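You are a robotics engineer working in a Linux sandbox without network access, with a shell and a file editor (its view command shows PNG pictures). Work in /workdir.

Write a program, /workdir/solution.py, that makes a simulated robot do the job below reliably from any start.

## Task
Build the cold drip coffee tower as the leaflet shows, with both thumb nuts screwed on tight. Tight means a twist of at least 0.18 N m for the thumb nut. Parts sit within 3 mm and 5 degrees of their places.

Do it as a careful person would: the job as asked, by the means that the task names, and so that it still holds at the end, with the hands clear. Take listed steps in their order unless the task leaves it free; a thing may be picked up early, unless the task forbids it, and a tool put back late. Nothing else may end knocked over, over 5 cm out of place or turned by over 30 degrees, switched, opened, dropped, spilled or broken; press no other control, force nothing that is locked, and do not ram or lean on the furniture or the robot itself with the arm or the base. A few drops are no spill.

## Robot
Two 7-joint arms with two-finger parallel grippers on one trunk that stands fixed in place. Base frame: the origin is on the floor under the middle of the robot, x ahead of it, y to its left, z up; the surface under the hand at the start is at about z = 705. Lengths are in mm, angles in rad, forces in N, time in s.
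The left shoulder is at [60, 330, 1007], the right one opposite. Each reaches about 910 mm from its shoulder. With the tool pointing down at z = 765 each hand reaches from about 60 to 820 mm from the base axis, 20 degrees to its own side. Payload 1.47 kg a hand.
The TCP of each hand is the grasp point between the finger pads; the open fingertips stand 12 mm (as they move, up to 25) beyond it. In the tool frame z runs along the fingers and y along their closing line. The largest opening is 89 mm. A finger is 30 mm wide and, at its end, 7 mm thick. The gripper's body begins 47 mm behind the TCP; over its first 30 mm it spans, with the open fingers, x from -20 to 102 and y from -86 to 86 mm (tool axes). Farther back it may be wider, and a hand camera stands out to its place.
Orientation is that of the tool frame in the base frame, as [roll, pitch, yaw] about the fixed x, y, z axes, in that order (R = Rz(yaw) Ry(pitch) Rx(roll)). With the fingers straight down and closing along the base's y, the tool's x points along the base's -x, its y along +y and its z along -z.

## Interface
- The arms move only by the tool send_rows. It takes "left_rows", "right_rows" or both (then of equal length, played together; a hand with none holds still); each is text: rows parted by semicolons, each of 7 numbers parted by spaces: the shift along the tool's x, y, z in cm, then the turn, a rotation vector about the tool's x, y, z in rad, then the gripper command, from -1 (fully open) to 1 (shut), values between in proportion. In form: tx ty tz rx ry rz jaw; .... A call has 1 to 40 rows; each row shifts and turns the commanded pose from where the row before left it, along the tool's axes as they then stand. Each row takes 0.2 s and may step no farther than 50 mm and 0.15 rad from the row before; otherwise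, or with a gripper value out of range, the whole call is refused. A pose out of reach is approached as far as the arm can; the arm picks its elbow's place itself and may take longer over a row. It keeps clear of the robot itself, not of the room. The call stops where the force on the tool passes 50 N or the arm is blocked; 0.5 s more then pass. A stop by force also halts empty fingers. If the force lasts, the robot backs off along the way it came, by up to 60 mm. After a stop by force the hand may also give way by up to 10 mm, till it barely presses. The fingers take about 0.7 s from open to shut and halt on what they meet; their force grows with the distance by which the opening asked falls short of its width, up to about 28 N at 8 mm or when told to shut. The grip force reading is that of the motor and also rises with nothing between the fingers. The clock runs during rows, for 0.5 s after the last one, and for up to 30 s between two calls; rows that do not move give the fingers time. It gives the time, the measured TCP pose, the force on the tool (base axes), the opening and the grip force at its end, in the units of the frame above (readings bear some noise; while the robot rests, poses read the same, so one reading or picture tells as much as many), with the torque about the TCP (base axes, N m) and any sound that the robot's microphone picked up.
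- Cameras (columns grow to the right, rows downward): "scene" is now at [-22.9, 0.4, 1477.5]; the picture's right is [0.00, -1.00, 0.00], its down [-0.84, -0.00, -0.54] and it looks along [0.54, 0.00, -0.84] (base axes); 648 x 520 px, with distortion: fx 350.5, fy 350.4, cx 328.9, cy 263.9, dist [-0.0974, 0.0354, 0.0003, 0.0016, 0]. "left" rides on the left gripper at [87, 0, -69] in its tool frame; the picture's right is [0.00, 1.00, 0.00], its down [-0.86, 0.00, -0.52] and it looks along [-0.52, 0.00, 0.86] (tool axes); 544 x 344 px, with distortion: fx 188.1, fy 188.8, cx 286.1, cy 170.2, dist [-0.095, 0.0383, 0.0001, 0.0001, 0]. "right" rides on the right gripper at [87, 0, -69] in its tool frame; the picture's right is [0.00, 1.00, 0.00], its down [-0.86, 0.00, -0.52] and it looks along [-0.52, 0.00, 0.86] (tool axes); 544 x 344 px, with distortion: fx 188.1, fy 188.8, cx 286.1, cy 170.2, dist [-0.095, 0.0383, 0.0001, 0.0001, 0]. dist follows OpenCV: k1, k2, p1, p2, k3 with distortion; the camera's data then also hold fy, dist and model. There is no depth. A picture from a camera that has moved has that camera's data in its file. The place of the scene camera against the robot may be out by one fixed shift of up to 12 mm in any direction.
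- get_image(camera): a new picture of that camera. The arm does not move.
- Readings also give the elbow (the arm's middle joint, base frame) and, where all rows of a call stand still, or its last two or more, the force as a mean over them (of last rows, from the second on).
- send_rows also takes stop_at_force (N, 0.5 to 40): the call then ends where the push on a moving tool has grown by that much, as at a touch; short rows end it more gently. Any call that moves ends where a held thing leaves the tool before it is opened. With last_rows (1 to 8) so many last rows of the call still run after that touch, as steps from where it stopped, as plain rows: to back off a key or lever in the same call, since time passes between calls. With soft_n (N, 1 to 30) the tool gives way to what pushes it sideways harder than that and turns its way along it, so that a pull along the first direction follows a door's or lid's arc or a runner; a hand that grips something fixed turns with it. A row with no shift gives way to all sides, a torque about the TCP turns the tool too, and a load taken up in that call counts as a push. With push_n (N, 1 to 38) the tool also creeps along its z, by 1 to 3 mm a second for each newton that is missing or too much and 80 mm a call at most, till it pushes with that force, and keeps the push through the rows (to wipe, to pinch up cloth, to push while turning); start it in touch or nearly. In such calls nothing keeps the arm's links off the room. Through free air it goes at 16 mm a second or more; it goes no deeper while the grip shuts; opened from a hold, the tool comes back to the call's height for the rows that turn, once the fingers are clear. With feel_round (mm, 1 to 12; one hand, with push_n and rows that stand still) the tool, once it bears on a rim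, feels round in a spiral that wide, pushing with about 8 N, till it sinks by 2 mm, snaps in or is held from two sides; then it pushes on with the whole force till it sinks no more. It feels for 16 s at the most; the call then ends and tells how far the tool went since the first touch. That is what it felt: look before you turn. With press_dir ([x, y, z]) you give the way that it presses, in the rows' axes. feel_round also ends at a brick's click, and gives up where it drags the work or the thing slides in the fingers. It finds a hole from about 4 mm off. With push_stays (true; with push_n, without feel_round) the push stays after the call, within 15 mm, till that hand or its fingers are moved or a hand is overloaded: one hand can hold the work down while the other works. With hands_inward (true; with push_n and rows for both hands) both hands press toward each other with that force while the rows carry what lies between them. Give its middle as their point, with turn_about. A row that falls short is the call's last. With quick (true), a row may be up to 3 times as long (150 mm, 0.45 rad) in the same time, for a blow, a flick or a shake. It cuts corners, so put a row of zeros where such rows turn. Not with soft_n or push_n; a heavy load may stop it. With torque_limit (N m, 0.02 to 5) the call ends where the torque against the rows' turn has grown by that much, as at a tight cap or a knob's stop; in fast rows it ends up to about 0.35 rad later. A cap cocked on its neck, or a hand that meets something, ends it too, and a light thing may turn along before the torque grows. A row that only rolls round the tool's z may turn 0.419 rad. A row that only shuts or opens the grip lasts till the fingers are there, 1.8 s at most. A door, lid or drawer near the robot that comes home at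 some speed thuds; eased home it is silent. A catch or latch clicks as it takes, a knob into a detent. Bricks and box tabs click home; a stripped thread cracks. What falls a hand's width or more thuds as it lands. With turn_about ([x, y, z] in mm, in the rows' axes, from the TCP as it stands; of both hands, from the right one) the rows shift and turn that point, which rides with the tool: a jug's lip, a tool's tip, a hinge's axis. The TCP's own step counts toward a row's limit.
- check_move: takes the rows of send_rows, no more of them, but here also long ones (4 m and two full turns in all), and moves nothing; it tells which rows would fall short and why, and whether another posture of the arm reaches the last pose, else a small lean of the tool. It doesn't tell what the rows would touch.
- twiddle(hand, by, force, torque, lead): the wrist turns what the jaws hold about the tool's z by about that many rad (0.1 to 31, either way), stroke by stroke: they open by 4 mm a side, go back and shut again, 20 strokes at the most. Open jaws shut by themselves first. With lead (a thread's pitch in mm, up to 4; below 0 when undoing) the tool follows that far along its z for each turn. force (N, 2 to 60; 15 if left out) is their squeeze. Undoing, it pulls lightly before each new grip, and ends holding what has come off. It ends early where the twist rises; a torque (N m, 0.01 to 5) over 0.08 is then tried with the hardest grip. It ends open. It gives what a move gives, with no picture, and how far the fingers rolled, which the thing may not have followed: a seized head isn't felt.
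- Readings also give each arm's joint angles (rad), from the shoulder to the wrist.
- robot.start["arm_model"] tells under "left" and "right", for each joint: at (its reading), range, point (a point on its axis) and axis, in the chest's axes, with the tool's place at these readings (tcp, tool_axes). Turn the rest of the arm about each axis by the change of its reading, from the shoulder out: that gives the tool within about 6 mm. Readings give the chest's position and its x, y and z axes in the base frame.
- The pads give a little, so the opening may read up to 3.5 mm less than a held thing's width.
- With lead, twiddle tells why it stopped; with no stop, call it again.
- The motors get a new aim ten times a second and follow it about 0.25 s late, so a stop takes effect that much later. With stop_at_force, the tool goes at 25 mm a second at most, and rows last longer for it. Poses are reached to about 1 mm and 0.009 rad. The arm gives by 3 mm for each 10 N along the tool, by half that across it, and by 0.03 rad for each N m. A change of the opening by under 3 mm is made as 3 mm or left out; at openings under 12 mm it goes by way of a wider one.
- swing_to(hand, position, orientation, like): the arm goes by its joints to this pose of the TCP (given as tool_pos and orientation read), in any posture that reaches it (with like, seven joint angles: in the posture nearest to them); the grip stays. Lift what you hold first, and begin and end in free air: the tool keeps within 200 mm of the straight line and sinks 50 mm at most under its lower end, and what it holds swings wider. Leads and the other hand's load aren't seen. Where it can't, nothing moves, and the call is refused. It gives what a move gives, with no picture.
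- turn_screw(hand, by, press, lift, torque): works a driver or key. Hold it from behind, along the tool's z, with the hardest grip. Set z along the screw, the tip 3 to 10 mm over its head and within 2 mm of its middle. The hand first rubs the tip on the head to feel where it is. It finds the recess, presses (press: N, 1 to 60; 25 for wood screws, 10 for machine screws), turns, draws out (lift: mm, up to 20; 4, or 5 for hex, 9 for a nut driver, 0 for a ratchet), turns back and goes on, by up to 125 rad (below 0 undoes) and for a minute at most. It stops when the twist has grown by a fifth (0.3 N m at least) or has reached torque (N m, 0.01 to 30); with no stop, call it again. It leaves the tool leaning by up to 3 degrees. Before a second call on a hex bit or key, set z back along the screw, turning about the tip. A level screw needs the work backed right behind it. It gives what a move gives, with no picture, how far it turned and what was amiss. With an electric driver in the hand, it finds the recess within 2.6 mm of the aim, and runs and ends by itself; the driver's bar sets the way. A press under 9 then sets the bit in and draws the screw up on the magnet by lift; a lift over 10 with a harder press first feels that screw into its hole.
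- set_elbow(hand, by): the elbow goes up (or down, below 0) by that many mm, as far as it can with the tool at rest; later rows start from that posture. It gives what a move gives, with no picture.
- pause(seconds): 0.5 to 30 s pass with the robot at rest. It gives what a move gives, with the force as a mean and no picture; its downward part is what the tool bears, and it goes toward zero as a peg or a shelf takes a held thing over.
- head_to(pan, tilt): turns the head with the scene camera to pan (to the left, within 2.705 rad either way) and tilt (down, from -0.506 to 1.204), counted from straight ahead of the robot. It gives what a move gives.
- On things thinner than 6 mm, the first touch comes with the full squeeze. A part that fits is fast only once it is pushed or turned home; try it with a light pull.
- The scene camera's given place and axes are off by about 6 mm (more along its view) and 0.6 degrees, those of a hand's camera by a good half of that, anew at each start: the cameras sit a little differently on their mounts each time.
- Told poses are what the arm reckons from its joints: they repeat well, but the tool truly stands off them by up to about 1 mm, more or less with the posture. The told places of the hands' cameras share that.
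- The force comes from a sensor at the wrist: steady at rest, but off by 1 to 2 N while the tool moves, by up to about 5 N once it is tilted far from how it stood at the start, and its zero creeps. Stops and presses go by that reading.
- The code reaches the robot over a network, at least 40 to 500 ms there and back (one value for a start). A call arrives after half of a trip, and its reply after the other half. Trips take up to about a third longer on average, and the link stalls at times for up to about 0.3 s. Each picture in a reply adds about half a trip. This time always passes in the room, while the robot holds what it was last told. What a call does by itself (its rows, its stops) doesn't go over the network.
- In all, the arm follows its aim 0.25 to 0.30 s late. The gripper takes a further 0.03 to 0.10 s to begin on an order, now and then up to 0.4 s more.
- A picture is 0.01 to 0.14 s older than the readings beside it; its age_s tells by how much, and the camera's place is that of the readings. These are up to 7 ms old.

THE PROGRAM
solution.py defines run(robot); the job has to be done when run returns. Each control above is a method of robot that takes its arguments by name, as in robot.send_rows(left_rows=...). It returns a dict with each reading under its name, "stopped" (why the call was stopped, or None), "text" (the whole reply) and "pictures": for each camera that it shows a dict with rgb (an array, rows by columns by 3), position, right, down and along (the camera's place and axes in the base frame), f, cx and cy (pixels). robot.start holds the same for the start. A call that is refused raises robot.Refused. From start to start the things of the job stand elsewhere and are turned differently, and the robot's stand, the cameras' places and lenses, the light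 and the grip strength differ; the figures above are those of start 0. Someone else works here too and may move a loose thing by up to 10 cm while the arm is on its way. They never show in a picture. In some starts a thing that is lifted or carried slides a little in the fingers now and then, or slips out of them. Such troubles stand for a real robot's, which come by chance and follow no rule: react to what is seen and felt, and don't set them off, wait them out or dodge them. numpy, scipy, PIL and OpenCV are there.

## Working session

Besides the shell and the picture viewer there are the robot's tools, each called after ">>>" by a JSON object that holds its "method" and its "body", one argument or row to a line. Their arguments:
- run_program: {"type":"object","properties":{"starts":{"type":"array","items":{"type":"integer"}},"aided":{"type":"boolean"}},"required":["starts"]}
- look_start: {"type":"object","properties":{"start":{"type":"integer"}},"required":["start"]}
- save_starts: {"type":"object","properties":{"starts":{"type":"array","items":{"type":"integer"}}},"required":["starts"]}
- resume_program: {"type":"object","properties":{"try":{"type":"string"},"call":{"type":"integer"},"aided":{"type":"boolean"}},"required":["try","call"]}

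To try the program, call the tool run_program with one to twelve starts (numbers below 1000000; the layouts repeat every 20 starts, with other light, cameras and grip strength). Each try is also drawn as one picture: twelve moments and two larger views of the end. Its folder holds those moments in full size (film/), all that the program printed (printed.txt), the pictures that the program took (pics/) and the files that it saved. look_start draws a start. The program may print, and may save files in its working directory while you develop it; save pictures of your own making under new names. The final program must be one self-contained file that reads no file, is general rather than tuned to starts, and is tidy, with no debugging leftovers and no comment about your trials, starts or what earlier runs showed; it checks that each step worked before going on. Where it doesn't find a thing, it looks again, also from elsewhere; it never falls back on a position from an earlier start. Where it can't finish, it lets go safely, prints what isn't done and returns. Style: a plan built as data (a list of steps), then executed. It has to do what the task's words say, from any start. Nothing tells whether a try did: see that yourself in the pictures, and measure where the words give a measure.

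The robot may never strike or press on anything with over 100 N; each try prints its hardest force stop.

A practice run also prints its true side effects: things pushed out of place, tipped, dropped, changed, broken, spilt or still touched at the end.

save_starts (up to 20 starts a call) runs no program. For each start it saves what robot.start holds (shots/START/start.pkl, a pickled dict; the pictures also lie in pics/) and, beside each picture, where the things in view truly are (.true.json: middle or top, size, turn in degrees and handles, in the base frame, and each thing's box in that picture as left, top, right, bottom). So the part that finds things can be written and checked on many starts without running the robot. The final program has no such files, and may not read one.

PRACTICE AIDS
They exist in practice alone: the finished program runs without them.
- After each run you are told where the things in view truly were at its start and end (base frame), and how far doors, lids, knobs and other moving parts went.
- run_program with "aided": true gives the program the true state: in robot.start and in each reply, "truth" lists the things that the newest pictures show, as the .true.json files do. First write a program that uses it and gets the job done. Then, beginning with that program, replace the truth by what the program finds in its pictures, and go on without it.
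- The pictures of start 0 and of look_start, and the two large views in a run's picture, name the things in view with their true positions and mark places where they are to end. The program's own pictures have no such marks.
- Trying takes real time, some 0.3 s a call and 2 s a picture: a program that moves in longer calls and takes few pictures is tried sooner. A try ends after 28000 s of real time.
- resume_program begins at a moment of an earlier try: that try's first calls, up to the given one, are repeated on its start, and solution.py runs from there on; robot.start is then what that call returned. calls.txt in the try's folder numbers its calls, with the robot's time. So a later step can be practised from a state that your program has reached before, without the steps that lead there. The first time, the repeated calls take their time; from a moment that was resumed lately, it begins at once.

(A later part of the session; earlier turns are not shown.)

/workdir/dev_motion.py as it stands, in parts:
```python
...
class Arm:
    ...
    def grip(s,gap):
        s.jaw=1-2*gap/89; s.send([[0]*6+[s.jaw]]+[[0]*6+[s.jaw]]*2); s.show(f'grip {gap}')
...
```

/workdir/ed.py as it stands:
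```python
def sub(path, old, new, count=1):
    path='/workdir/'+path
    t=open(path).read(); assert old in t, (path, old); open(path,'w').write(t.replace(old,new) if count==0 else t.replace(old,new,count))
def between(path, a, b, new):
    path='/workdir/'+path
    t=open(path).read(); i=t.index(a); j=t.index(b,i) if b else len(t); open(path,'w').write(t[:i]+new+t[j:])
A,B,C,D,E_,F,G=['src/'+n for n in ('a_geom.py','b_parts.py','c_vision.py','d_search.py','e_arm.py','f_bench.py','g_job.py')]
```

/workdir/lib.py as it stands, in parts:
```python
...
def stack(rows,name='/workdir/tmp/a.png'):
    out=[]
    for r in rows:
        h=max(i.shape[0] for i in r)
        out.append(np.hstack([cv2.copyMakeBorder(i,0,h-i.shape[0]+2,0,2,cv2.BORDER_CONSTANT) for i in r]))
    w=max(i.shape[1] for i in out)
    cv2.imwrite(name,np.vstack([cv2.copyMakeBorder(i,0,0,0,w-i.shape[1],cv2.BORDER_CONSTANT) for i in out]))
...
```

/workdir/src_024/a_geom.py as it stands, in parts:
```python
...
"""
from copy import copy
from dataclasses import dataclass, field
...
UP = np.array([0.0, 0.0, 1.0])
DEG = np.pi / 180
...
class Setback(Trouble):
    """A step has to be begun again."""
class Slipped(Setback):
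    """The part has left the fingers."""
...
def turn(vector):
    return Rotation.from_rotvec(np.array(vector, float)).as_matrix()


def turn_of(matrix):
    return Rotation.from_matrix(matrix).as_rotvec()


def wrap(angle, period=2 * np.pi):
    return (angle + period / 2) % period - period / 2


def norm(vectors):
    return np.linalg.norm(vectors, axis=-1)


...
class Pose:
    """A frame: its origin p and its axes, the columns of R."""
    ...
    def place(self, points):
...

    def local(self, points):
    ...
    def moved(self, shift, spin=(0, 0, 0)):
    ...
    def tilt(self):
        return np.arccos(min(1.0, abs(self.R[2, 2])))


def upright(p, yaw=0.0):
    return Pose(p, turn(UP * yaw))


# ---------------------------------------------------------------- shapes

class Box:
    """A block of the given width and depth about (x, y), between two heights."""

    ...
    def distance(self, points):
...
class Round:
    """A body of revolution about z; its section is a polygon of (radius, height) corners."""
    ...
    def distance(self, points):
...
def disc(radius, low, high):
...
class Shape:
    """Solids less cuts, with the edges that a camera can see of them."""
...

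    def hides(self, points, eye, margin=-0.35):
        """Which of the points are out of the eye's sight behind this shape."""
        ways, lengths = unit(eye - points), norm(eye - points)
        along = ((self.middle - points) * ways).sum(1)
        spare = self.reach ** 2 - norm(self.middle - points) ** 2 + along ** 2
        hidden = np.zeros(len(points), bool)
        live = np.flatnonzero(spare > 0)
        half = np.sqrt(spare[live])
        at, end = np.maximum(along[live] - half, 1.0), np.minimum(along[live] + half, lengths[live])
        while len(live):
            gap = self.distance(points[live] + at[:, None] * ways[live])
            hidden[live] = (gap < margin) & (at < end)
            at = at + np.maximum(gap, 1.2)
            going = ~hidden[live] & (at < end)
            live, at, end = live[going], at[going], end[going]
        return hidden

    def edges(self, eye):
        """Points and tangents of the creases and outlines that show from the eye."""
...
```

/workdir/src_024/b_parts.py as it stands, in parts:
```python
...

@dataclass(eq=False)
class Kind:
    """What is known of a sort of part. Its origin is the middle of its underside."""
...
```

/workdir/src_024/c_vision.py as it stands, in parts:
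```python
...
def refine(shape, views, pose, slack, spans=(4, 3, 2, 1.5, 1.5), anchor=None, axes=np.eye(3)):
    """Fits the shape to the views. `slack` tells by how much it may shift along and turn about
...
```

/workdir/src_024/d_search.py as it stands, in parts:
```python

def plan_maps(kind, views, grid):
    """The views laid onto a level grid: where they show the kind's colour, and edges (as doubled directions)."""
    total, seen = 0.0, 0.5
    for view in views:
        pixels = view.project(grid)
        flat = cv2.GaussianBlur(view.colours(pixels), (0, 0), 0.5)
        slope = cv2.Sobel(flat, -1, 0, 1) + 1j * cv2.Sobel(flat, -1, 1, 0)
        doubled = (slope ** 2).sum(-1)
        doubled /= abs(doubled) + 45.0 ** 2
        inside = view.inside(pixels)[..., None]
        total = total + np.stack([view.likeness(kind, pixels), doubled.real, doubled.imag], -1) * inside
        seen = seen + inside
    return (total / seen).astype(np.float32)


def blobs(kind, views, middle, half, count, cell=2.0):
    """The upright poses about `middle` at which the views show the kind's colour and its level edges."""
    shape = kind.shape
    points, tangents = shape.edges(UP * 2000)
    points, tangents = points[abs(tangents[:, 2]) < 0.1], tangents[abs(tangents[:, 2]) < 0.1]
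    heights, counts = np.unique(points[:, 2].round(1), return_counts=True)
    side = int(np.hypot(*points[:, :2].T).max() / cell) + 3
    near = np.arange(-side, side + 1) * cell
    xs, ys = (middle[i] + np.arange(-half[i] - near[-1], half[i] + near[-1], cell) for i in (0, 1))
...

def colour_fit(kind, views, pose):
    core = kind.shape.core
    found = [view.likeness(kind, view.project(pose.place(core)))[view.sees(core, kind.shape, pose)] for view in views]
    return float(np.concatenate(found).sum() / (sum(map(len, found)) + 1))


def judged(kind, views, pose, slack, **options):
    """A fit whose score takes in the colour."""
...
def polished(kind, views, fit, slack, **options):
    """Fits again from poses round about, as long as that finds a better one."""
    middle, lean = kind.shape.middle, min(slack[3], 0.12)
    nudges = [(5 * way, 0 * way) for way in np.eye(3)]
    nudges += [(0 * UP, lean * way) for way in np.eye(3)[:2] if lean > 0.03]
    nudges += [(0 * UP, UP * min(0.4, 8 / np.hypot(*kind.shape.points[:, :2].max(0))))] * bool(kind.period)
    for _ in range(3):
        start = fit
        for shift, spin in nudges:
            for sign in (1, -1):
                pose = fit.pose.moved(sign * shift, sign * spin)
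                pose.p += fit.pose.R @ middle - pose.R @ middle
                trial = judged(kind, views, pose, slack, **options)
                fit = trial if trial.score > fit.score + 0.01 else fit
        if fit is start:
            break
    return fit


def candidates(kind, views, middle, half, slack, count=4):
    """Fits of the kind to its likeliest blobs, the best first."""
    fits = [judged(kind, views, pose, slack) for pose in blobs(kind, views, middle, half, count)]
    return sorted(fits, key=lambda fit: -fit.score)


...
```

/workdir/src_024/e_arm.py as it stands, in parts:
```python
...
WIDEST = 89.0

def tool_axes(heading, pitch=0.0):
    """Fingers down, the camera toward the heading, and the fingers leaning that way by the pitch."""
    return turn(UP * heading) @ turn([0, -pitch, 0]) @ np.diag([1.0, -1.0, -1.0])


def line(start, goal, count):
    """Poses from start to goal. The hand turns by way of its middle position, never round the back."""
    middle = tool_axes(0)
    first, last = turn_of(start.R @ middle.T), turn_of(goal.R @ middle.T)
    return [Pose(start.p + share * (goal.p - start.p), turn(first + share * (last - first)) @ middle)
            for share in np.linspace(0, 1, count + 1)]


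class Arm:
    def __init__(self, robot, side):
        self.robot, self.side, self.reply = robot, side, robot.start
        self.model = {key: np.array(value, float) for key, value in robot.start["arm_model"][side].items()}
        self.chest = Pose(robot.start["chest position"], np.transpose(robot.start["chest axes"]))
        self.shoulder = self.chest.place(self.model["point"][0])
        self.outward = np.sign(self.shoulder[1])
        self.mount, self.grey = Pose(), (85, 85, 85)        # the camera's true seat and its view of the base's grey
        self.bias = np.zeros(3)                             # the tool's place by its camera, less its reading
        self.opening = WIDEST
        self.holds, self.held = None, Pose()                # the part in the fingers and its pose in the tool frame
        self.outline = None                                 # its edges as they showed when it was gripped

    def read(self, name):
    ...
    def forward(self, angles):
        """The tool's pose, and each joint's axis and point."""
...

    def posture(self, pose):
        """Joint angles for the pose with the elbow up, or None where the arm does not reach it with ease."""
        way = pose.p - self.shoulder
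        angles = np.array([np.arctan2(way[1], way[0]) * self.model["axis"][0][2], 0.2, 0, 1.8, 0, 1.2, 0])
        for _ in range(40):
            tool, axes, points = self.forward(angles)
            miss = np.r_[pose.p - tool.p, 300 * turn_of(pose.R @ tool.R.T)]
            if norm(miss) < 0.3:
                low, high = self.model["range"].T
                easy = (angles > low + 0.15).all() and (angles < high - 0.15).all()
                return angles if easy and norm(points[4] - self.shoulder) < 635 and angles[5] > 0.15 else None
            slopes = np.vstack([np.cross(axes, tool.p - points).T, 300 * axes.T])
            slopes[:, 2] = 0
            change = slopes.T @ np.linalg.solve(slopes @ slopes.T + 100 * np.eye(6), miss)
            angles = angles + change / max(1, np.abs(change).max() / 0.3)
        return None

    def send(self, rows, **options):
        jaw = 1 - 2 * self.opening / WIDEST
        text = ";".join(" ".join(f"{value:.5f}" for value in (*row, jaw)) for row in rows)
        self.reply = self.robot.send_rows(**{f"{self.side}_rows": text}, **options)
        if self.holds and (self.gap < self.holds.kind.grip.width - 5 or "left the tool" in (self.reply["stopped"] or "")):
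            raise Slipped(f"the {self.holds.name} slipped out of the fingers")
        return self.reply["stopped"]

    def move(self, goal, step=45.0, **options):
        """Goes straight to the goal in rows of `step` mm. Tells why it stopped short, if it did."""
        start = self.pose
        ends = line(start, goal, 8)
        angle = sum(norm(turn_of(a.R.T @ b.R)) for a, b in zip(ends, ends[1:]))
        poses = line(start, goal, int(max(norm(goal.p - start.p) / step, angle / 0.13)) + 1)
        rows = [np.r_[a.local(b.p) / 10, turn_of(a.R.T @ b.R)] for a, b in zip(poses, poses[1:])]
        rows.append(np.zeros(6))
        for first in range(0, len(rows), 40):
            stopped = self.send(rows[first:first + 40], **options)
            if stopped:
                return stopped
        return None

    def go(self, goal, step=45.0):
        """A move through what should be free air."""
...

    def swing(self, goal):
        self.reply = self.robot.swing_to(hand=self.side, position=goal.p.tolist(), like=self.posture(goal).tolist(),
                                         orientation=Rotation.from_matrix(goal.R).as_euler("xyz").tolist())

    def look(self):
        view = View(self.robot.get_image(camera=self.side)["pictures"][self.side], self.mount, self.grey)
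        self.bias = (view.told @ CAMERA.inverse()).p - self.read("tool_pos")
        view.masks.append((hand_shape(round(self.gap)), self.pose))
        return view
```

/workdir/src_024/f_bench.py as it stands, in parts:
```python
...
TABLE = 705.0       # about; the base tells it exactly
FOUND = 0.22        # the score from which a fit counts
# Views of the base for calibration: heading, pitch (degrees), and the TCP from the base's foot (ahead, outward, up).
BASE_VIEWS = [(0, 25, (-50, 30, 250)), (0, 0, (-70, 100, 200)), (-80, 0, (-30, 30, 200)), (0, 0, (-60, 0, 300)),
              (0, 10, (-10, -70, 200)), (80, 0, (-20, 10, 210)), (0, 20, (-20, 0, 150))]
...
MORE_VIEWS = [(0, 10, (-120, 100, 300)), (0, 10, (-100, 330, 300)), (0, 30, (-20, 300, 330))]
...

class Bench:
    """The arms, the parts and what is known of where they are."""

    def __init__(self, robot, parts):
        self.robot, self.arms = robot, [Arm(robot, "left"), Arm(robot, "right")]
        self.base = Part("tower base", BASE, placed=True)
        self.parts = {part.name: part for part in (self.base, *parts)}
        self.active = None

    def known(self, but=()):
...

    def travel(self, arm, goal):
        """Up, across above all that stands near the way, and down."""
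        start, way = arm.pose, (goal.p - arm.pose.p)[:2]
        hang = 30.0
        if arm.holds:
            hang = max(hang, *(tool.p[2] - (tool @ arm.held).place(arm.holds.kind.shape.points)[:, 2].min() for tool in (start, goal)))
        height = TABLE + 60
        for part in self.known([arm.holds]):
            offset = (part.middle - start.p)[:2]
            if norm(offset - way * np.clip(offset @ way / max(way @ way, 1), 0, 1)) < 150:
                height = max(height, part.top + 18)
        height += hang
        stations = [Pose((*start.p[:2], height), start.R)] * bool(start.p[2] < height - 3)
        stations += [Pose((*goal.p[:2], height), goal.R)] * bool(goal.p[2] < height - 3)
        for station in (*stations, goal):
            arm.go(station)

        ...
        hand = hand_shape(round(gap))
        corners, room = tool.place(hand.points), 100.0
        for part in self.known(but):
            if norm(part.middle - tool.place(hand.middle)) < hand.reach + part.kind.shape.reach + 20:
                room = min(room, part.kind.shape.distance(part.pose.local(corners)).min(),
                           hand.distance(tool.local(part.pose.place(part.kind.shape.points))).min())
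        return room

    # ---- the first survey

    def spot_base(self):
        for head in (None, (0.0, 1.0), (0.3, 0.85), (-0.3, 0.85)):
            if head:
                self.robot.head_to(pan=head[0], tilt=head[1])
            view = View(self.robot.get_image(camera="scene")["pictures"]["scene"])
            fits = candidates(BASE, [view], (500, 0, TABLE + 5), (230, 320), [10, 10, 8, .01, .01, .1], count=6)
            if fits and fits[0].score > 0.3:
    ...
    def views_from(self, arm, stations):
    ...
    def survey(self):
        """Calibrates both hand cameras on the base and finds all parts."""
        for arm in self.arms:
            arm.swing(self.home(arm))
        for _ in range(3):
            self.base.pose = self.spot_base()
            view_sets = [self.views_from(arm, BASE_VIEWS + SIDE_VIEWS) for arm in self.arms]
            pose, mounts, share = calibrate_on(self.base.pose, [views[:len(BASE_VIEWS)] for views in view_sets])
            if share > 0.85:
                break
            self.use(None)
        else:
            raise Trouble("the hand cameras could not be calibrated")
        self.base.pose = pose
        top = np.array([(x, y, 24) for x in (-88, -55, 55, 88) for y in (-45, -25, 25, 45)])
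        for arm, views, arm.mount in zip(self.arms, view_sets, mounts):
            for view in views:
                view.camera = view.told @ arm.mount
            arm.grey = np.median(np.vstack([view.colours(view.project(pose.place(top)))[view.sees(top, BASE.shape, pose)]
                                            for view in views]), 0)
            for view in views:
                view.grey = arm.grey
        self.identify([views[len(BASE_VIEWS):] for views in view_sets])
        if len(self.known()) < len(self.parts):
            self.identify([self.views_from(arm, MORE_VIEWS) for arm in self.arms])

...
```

View /workdir/runs/024_start5/film/09_969s.png

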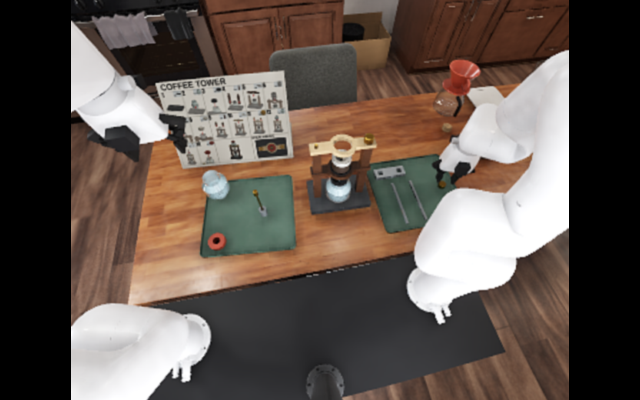

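```bash
cd /workdir && cat > tmp/e1.py <<'E'
from ed import *
# ---- geometry
sub(A,'''def upright(p, yaw=0.0):
    return Pose(p, turn(UP * yaw))
''','''def upright(p, yaw=0.0):
    return Pose(p, turn(UP * yaw))


def tool_axes(heading, pitch=0.0):
    """Fingers down, the camera toward the heading, and the fingers leaning that way by the pitch."""
    return turn(UP * heading) @ turn([0, -pitch, 0]) @ np.diag([1.0, -1.0, -1.0])
''')
sub(A,'''        return np.arccos(min(1.0, abs(self.R[2, 2])))
''','''        return np.arccos(np.clip(self.R[2, 2], -1, 1))

    def at_height(self, z):
        return Pose((*self.p[:2], z), self.R)
''')
sub(A,'''    def hides(self, points, eye, margin=-0.35):''','''    def resting(self, tip):
        """Its pose when it rests about the origin, tipped over by so many degrees."""
        tipped = Pose(R=turn([0, tip * DEG, 0]))
        return tipped.moved(-np.r_[tipped.place(self.middle)[:2], tipped.place(self.points)[:, 2].min()])

    def hides(self, points, eye, margin=-0.35):''')
open('/workdir/'+B,'w').write('''

# ---------------------------------------------------------------- the hand and the parts

def finger_reach(gap):
    """How far the fingertips stand beyond the TCP."""
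    return 25 - 13 * (max(gap - 22, 0) / 67) ** 2


@cache
def hand_shape(gap, with_camera=False):
    reach = finger_reach(gap)
    fingers = [Box(32, 12, -50, reach + 1, 0, side * (gap / 2 + 7.5)) for side in (-1, 1)]
    links = [Box(26, 50, -90, reach - 36, 0, side * (gap / 2 + 22)) for side in (-1, 1)]
    camera = [Box(82, 50, -100, -47, 61)] * with_camera
    return Shape([Box(56, 108, -160, -45, 8), *fingers, *links, *camera], step=30)


@dataclass(eq=False)
class Grip:
    width: float
    point: np.ndarray       # where the pads take the part,
    tool: Pose              # and the tool's pose, both in the part's frame


def grips(width, height, past, *pitches, along=0.0):
    """Grips at a height, with the fingertips reaching `past` it and the hand leaning by each pitch (degrees)."""
    point, leans = np.array([along, 0, height]), [tool_axes(0, pitch * DEG) for pitch in pitches]
    return [Grip(width, point, Pose(point - axes[:, 2] * (finger_reach(width) - past), axes)) for axes in leans]


@dataclass(eq=False)
class Kind:
    """What is known of a sort of part. Its origin is the middle of its underside."""
    shape: Shape
    tone: tuple             # mean and spread of red/green, blue/green and lightness, against the base's grey
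    spread: tuple
    grips: list             # the best first; those from the side serve for a part that has toppled
    period: float = 0.0     # the turn that leaves it the same; 0 if it is round
    lean: float = 0.002     # how far it may lean where it is laid out
    tips: tuple = (0, 90)   # the tilts at which it can come to rest, degrees
    sinks: tuple = (0, 3, 6, 9)     # the slides down the pads that the hand's camera can tell apart


def shelf(outer, inner, hole):
    return Shape([Box(176, 32, 0, 12), disc(outer, 0, 12)],
                 [disc(inner, 0, 12), Box(hole, hole, 0, 12, -70), Box(hole, hole, 0, 12, 70)])


def stopper(flange, plug, mouth, hole):
    return Shape([Round((hole, 0), (plug, 0), (plug, 7), (flange, 7), (flange, 20), (mouth, 20), (hole, 7))])


BASE = Kind(Shape([Box(200, 124, 0, 24)],
                  [disc(42.5, 19, 24), Box(15.5, 15.5, 9, 24, -70), Box(15.5, 15.5, 9, 24, 70)]),
            (0, 0, 0), (.08, .08, .35), [], np.pi)
LONG_POST = Kind(Shape([Box(24, 24, 14, 139), Box(14.2, 14.2, 0, 164.5)]),
                 (.33, -.28, -.42), (.1, .08, .35),
                 grips(24, 122, 14, 0, 15, 25) + grips(24, 115, 3, 70, 90, -55) + grips(24, 95, 3, 70, -55), np.pi / 2, .01)
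SHORT_POST = Kind(Shape([Box(24, 24, 0, 85), disc(4, 85, 107)]),
                  (.28, -.27, -.52), (.1, .08, .35),
                  grips(24, 66, 14, 0, 15, 25) + grips(24, 62, 3, 70, 90, -55), np.pi / 2)
CUP_SHELF = Kind(shelf(39, 27.5, 15.5), (.27, -.19, -.1), (.09, .06, .35),
                 grips(32, 12, 10, 0, along=56), np.pi, .15, (0,))
FLASK_SHELF = Kind(shelf(36, 24.5, 10), (.08, -.17, .65), (.06, .08, .3),
                   grips(32, 12, 10, 0, along=53), np.pi, .15, (0,))
NUT = Kind(Shape([Round((0, 0), (13, 0), (13, 15.8), (11, 18), (0, 18))], step=2),
           (.21, -.74, .05), (.12, .2, .6), grips(26, 18, 12, 0) + grips(26, 19, 3, 70))
JUG = Kind(Shape([Round((0, 0), (41, 0), (41, 45), (26, 63), (26, 80), (23.7, 80), (23.7, 60), (0, 60))]),
           (-.07, -.01, .5), (.06, .04, .4), grips(52, 80.5, 12, 30, 40, 20) + grips(52, 81, 10, 70, 90))
FLASK = Kind(Shape([Round((0, 0), (23.5, 0), (23.5, 20), (41, 35), (41, 70), (26, 88), (26, 104), (23.7, 104),
                          (23.7, 84), (0, 84))]),
             (-.07, -.01, .5), (.06, .04, .4), grips(52, 105, 12, 30, 40, 20) + grips(52, 105, 10, 70, 90))
CUP = Kind(Shape([Round((0, 0), (26.5, 0), (26.5, 30), (31, 30), (31, 35), (26.5, 35), (26.5, 64), (23.7, 64),
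                        (23.7, 4), (0, 4))]),
           (-.01, -.05, -.4), (.1, .07, .45), grips(53, 55, 12, 30, 40, 20) + grips(53, 55, 10, 70, 90), tips=(0, 82, 98))
FUNNEL = Kind(stopper(27, 22.5, 17.5, 4.5), (-.01, -.01, -.55), (.06, .05, .3), grips(54, 18.5, 9, 30, 40, 20), tips=(0,))
CUP_LID = Kind(stopper(27.4, 22.5, 18, 4), (.02, -.05, .72), (.05, .05, .3), grips(55, 18.5, 9, 30, 40, 20), tips=(0,))
FLASK_LID = Kind(stopper(26.9, 22.5, 11.8, 11.8), (.66, -.22, -.05), (.14, .08, .4), grips(54, 18.5, 9, 30, 40, 20), tips=(0,))
SIEVE = Kind(Shape([Round((0, 0), (21.6, 0), (21.6, 4.5), (2.8, 4.5), (2.8, 36), (7, 36), (7, 50), (0, 50))], step=2),
             (0, -.02, .05), (.07, .05, .5), grips(14, 50, 9, 0, 8) + grips(14, 46, 3, -70, 88), tips=(0, 108))
NEEDLE = Kind(Shape([Round((0, 0), (3, 4), (3, 114), (7, 114), (7, 132), (0, 132))], step=2),
              (.12, -.5, 0), (.14, .3, .5), grips(14, 126, 10, 30, 40, 20) + grips(14, 126, 4, 90, -90),
              lean=.02, tips=(0, 88), sinks=(0,))
''')
# ---- search
between(D,'def blobs(','def colour_fit','''def blobs(kind, tip, views, middle, half, count, cell=2.0):
    """The poses about `middle` at which the views show the kind's colour and its level edges, when it rests so tipped."""
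    shape, rest = kind.shape, kind.shape.resting(tip)
    points, tangents = shape.edges(rest.local(UP * 2000))
    points, tangents = rest.place(points), tangents @ rest.R.T
    points, tangents = points[abs(tangents[:, 2]) < 0.5], tangents[abs(tangents[:, 2]) < 0.5]
    layers = np.round(points[:, 2] / 8).astype(int)
    side = int(norm(points[:, :2]).max() / cell) + 3
    near = np.arange(-side, side + 1) * cell
    xs, ys = (middle[i] + np.arange(-half[i] - near[-1], half[i] + near[-1], cell) for i in (0, 1))
    yaws = np.arange(0, 2 * np.pi if tip else kind.period or DEG, 5 * DEG if side > 20 else 15 * DEG)
    colour, edge = np.zeros((2, len(yaws), len(xs), len(ys)), np.float32)
    for layer, _ in Counter(layers).most_common(3):
        level = layers == layer
        height = points[level, 2].mean()
        maps = plan_maps(kind, views, np.stack(np.broadcast_arrays(xs[:, None], ys, middle[2] + height), -1))
        section = np.stack(np.broadcast_arrays(near[:, None], near, height - 1), -1)
        for index, yaw in enumerate(yaws):
            turned = upright((0, 0, 0), yaw)
            solid = shape.distance((turned @ rest).local(section)) < 0
            colour[index] += cv2.filter2D(maps[..., 0], -1, solid / max(solid.sum(), 1))
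            across = -((tangents[level] @ turned.R.T) @ [1, 1j, 0]) ** 2
            outline = np.zeros(solid.shape, complex)
            np.add.at(outline, tuple(np.round(turned.place(points[level])[:, :2] / cell).astype(int).T + side), across)
            edge[index] += cv2.filter2D(maps[..., 1], -1, outline.real) + cv2.filter2D(maps[..., 2], -1, outline.imag)
    scores = np.maximum(edge, 0) * np.maximum(colour, 0)
    scores *= (abs(xs - middle[0]) < half[0])[:, None] & (abs(ys - middle[1]) < half[1])
    for _ in range(count * 2 if tip else count):        # a lying part is offered both ways round
        k, i, j = np.unravel_index(scores.argmax(), scores.shape)
        if scores[k, i, j] > 0:
            yield upright((xs[i], ys[j], middle[2]), yaws[k]) @ rest
        alike = (np.cos(yaws - yaws[k]) > 0) | (tip == 0)
        scores[alike[:, None, None] & (np.hypot(xs[:, None] - xs[i], ys - ys[j]) < 15)] = 0


''')
sub(A,'from copy import copy','from collections import Counter\nfrom copy import copy')
sub(D,'''    nudges += [(0 * UP, UP * min(0.4, 8 / np.hypot(*kind.shape.points[:, :2].max(0))))] * bool(kind.period)
''','''    nudges += [(0 * UP, UP * 8 / kind.shape.reach)]
''')
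sub(D,'''def candidates(kind, views, middle, half, slack, count=4):''','''def candidates(kind, views, middle, half, slack, count=4, tip=0):''')
sub(D,'blobs(kind, views, middle, half, count)]','blobs(kind, tip, views, middle, half, count)]')
sub(D,'''

def plan_maps''','''
# ---------------------------------------------------------------- searching and calibrating

def plan_maps''')
# ---- arm
between(E_,'def tool_axes','class Arm','''def line(start, goal, count):
    """Poses from start to goal. A wide turn goes by way of the hand's middle position, never round the back."""
    middle = start.R if norm(turn_of(goal.R @ start.R.T)) < 90 * DEG else tool_axes(0)
    first, last = turn_of(start.R @ middle.T), turn_of(goal.R @ middle.T)
    return [Pose(start.p + share * (goal.p - start.p), turn(first + share * (last - first)) @ middle)
            for share in np.linspace(0, 1, count + 1)]


def awkward(tool):
    """Whether the hand lies flat or faces backward, so that straight moves may not lead there."""
    return tool.tilt < 135 * DEG or abs(tool.yaw) > 125 * DEG


''')
sub(E_,'''        self.outline = None                                 # its edges as they showed when it was gripped
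''','''        self.grip, self.outline = None, None                # how it was gripped, and its edges as they showed then
''')
between(E_,'    def posture','    def move(','''    def posture(self, pose):
        """Joint angles for the pose with the elbow up, or None where the arm does not reach it with ease."""
        way = pose.p - 240 * pose.R[:, 2] - self.shoulder
        angles = np.array([np.arctan2(way[1], way[0]) * self.model["axis"][0][2], 0.2, 0, 1.8, 0, 1.2, 0])
        for _ in range(40):
            tool, axes, points = self.forward(angles)
            miss = np.r_[pose.p - tool.p, 300 * turn_of(pose.R @ tool.R.T)]
            if norm(miss) < 0.3:
                low, high = self.model["range"].T
                easy = (angles > low + 0.15).all() and (angles < high - 0.15).all()
                return angles if easy and 220 < norm(points[4] - self.shoulder) < 635 else None
            slopes = np.vstack([np.cross(axes, tool.p - points).T, 300 * axes.T])
            slopes[:, 2] *= 0.2
            change = slopes.T @ np.linalg.solve(slopes @ slopes.T + 100 * np.eye(6), miss) * [1, 1, 0.2, 1, 1, 1, 1]
            angles = wrap(angles + change / max(1, np.abs(change).max() / 0.3))
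        return None

    def arc(self, start, goal, count):
        """The poses that a swing passes, or none where an end is out of reach."""
        first, last = self.posture(start), self.posture(goal)
        return [] if first is None or last is None else [self.forward(a)[0] for a in np.linspace(first, last, count + 1)]

    def take(self, reply):
        self.reply = reply
        if self.holds and (self.gap < self.grip.width - 5 or "left the tool" in (reply["stopped"] or "")):
            raise Slipped(f"the {self.holds.name} slipped out of the fingers")
        return reply["stopped"]

    def send(self, rows, **options):
        jaw = 1 - 2 * self.opening / WIDEST
        text = ";".join(" ".join(f"{value:.5f}" for value in (*row, jaw)) for row in rows)
        return self.take(self.robot.send_rows(**{f"{self.side}_rows": text}, **options))

''')
between(E_,'    def swing','    def look','''    def swing(self, goal):
        """Goes to the goal joint by joint, into the posture with the elbow up."""
        orientation = Rotation.from_matrix(goal.R).as_euler("xyz").tolist()
        stopped = self.take(self.robot.swing_to(hand=self.side, position=goal.p.tolist(), orientation=orientation,
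                                                like=self.posture(goal).tolist()))
        if stopped:
            raise Setback(f"the {self.side} arm stopped on its way: {stopped}")

''')
# ---- bench
between(F,'@dataclass(eq=False)\nclass Part','class Bench','''def slack_of(lean):
    """How far the fit of a loose part may stray, if it may lean so far."""
    return np.array([8, 8, 1.5 + 15 * lean, lean, lean, .2])


@dataclass(eq=False)
class Part:
    name: str
    kind: Kind
    pose: Pose = None
    views: list = field(default_factory=list)       # the latest views of it at this place
    placed: bool = False
    failed: list = field(default_factory=list)      # the grips that did not get hold of it

    @property
    def middle(self):
        return self.pose.place(self.kind.shape.middle)

    @property
    def top(self):
        return self.pose.place(self.kind.shape.points)[:, 2].max()

    @property
    def slack(self):
        return slack_of(self.kind.lean if self.pose.tilt < 3 * DEG else ASKEW)


''')
sub(F,'''FOUND = 0.22        # the score from which a fit counts
''','''FOUND = 0.22        # the score from which a fit counts
ASKEW = 0.15        # how far a part may lean where it has fallen
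''')
between(F,'    def travel','    # ---- the first survey','''    def passes(self, arm, tool):
        """Whether the hand and its load, at this pose, are well above all that stands near."""
        points = tool.place(hand_shape(round(arm.gap), True).points)
        if arm.holds:
            points = np.vstack([points, (tool @ arm.held).place(arm.holds.kind.shape.points)])
        return points[:, 2].min() > TABLE + 70 and not any(
            (norm((points - part.middle)[points[:, 2] < part.top + 20, :2]) < part.kind.shape.reach + 50).any()
            for part in self.known([arm.holds]))

    def travel(self, arm, goal):
        """Up, across above all that stands near the way, and down."""
        start = arm.pose
        swings = (awkward(start) or awkward(goal)) and norm(turn_of(goal.R @ start.R.T)) > 30 * DEG
        for height in np.arange(TABLE, TABLE + 620, 15):
            up, over = (end.at_height(max(end.p[2], height)) for end in (start, goal))
            if self.passes(arm, up) and self.passes(arm, over):
                way = [pose.moved(UP * -30) for pose in arm.arc(up, over, 16)] if swings else line(up, over, 16)
                if way and all(self.passes(arm, pose) for pose in way[1:-1]):
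                    break
        else:
            raise Setback(f"the {arm.side} arm finds no free way")
        if height > start.p[2]:
            arm.go(up)
        if swings:
            arm.swing(over)
        else:
            arm.go(over)
        if height > goal.p[2]:
            arm.go(goal)

    def clearance(self, tool, gap, but):
        """The room between the hand and the parts."""
        hand = hand_shape(round(gap), True)
        corners, room = tool.place(hand.points), 100.0
        for part in self.known(but):
            if norm(part.middle - tool.place(hand.middle)) < hand.reach + part.kind.shape.reach + 20:
                room = min(room, part.kind.shape.distance(part.pose.local(corners)).min(),
                           hand.distance(tool.local(part.pose.place(part.kind.shape.points))).min())
        return room

    def reaches(self, arm, tool, but):
        """Whether the arm gets to this pose with its wrist and forearm clear of the table and the parts."""
        angles = arm.posture(tool)
        if angles is None:
            return False
        elbow, wrist, _, flange = arm.forward(angles)[2][3:]
        spine = np.vstack([np.linspace(elbow, wrist, 6), flange, tool.place(UP * -190)])
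        return spine[:, 2].min() > TABLE + 85 and all(
            part.kind.shape.distance(part.pose.local(spine)).min() > 65 for part in self.known(but))

''')
between(F,"        self.identify([views[len(BASE_VIEWS):]",None,'''        self.identify([(views[len(BASE_VIEWS):], self.side_of(arm), 280) for arm, views in zip(self.arms, view_sets)])
        if len(self.known()) < len(self.parts):
            self.scan(MORE_VIEWS)

    def side_of(self, arm):
        return 460, self.base.pose.p[1] + arm.outward * 270

    def scan(self, stations, fallen=False):
        self.identify([(self.views_from(arm, stations), self.side_of(arm), 280) for arm in self.arms], fallen)

    def free(self, part, pose):
        """Whether the part may be at this pose: near the table, and not where another one is."""
        points = pose.place(part.kind.shape.core)
        return (-6 < pose.place(part.kind.shape.points)[:, 2].min() - self.base.pose.p[2] < 28 and
                all((other.kind.shape.distance(other.pose.local(points)) < 0).mean() < 0.15
                    and norm(other.middle - pose.place(part.kind.shape.middle)) > 20 for other in self.known([part])))

    def search(self, part, views, middle, half, count, fallen=False):
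        """Fits of the part about a place, the best first. One that has fallen may lie anyhow."""
        kind, fits = part.kind, []
        floor = self.base.pose.p[2] + (10 if kind.period == np.pi else 4)
        for tip in kind.tips if fallen else (0,):
            fits += candidates(kind, views, (*middle[:2], floor), (half, half), slack_of(ASKEW if tip else kind.lean), count, tip)
        fits = sorted((fit for fit in fits if self.free(part, fit.pose)), key=lambda fit: -fit.score)
        for index, fit in enumerate(fits[:4]):
            if fit.score > 0.1 and (fallen or kind.lean >= ASKEW):
                askew = polished(kind, views, fit, slack_of(ASKEW))
                fits[index] = askew if askew.pose.tilt > 3 * DEG or askew.score > 1.3 * fit.score or kind.lean >= ASKEW else fit
        return sorted(fits, key=lambda fit: -fit.score)

    def identify(self, regions, fallen=False):
        """Gives each missing part the best fit of its kind that no other part has taken.
        A region is a list of views, its middle and half its width."""
        missing = [part for part in self.parts.values() if not part.pose]
        offers = [(fit, kind, views) for views, middle, half in regions
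                  for kind, part in {part.kind: part for part in missing}.items()
                  for fit in self.search(part, views, middle, half, 4, fallen)]
        for fit, kind, views in sorted(offers, key=lambda offer: -offer[0].score):
            part = next((part for part in missing if part.kind is kind and not part.pose), None)
            if part and fit.score > FOUND + 0.05 and self.free(part, fit.pose):
                part.pose, part.views = fit.pose, list(views)
        for views, _, _ in regions:
            for view in views:
                view.masks[1:] = [(part.kind.shape, part.pose) for part in self.known()]

    # ---- keeping track

    def track(self, part, view):
        """Brings a loose part's pose up to date. Tells whether it is still where it was."""
        fit = judged(part.kind, [view], part.pose, part.slack)
        others = self.search(part, [view], part.middle, 115, 2)
        if (fit.score < FOUND or norm(fit.pose.place(part.kind.shape.middle) - part.middle) > 7 or
                any(norm(other.pose.p - fit.pose.p) > 6 and other.score > fit.score * 1.2 for other in others)):
            return False
        part.views = part.views[-4:] + [view]
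        part.pose = refine(part.kind.shape, part.views, part.pose, part.slack * [1, 1, .1, 1, 1, 1]).pose
        return True

    def look_round(self, arm, place):
        """Views of a place from three sides."""
        views = []
        for ahead, aside in ((-30, 70), (-30, -70), (-110, 0)):
            station = [max(place[0] + ahead, 300), place[1] + aside, max(place[2] + 130, TABLE + 240)]
            self.travel(arm, Pose(station, tool_axes(0, 20 * DEG)))
            views.append(self.look(arm))
        return views

    def find_again(self, arm, part):
        """Looks about the place where a part was last, for it and for the neighbours that it may have upset."""
        near, part.pose = np.r_[part.middle[:2], TABLE], None
        views = self.look_round(arm, near)
        doubted = {other: other.pose for other in self.known() if not other.placed and norm((other.middle - near)[:2]) < 150
                   and judged(other.kind, views, other.pose, other.slack).score < FOUND}
        for other in doubted:
            other.pose = None
        self.identify([(views, near, 200)], fallen=True)
        for other, pose in doubted.items():
            other.pose = other.pose or pose
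''')
E
python3 tmp/e1.py && grep -n "tilt" src/*.py
```

```text
src/a_geom.py:85:    def tilt(self):
src/b_parts.py:41:    tips: tuple = (0, 90)   # the tilts at which it can come to rest, degrees
src/e_arm.py:19:    return tool.tilt < 135 * DEG or abs(tool.yaw) > 125 * DEG
src/f_bench.py:40:        return slack_of(self.kind.lean if self.pose.tilt < 3 * DEG else ASKEW)
src/f_bench.py:130:                self.robot.head_to(pan=head[0], tilt=head[1])
src/f_bench.py:196:                fits[index] = askew if askew.pose.tilt > 3 * DEG or askew.score > 1.3 * fit.score or kind.lean >= ASKEW else fit
```

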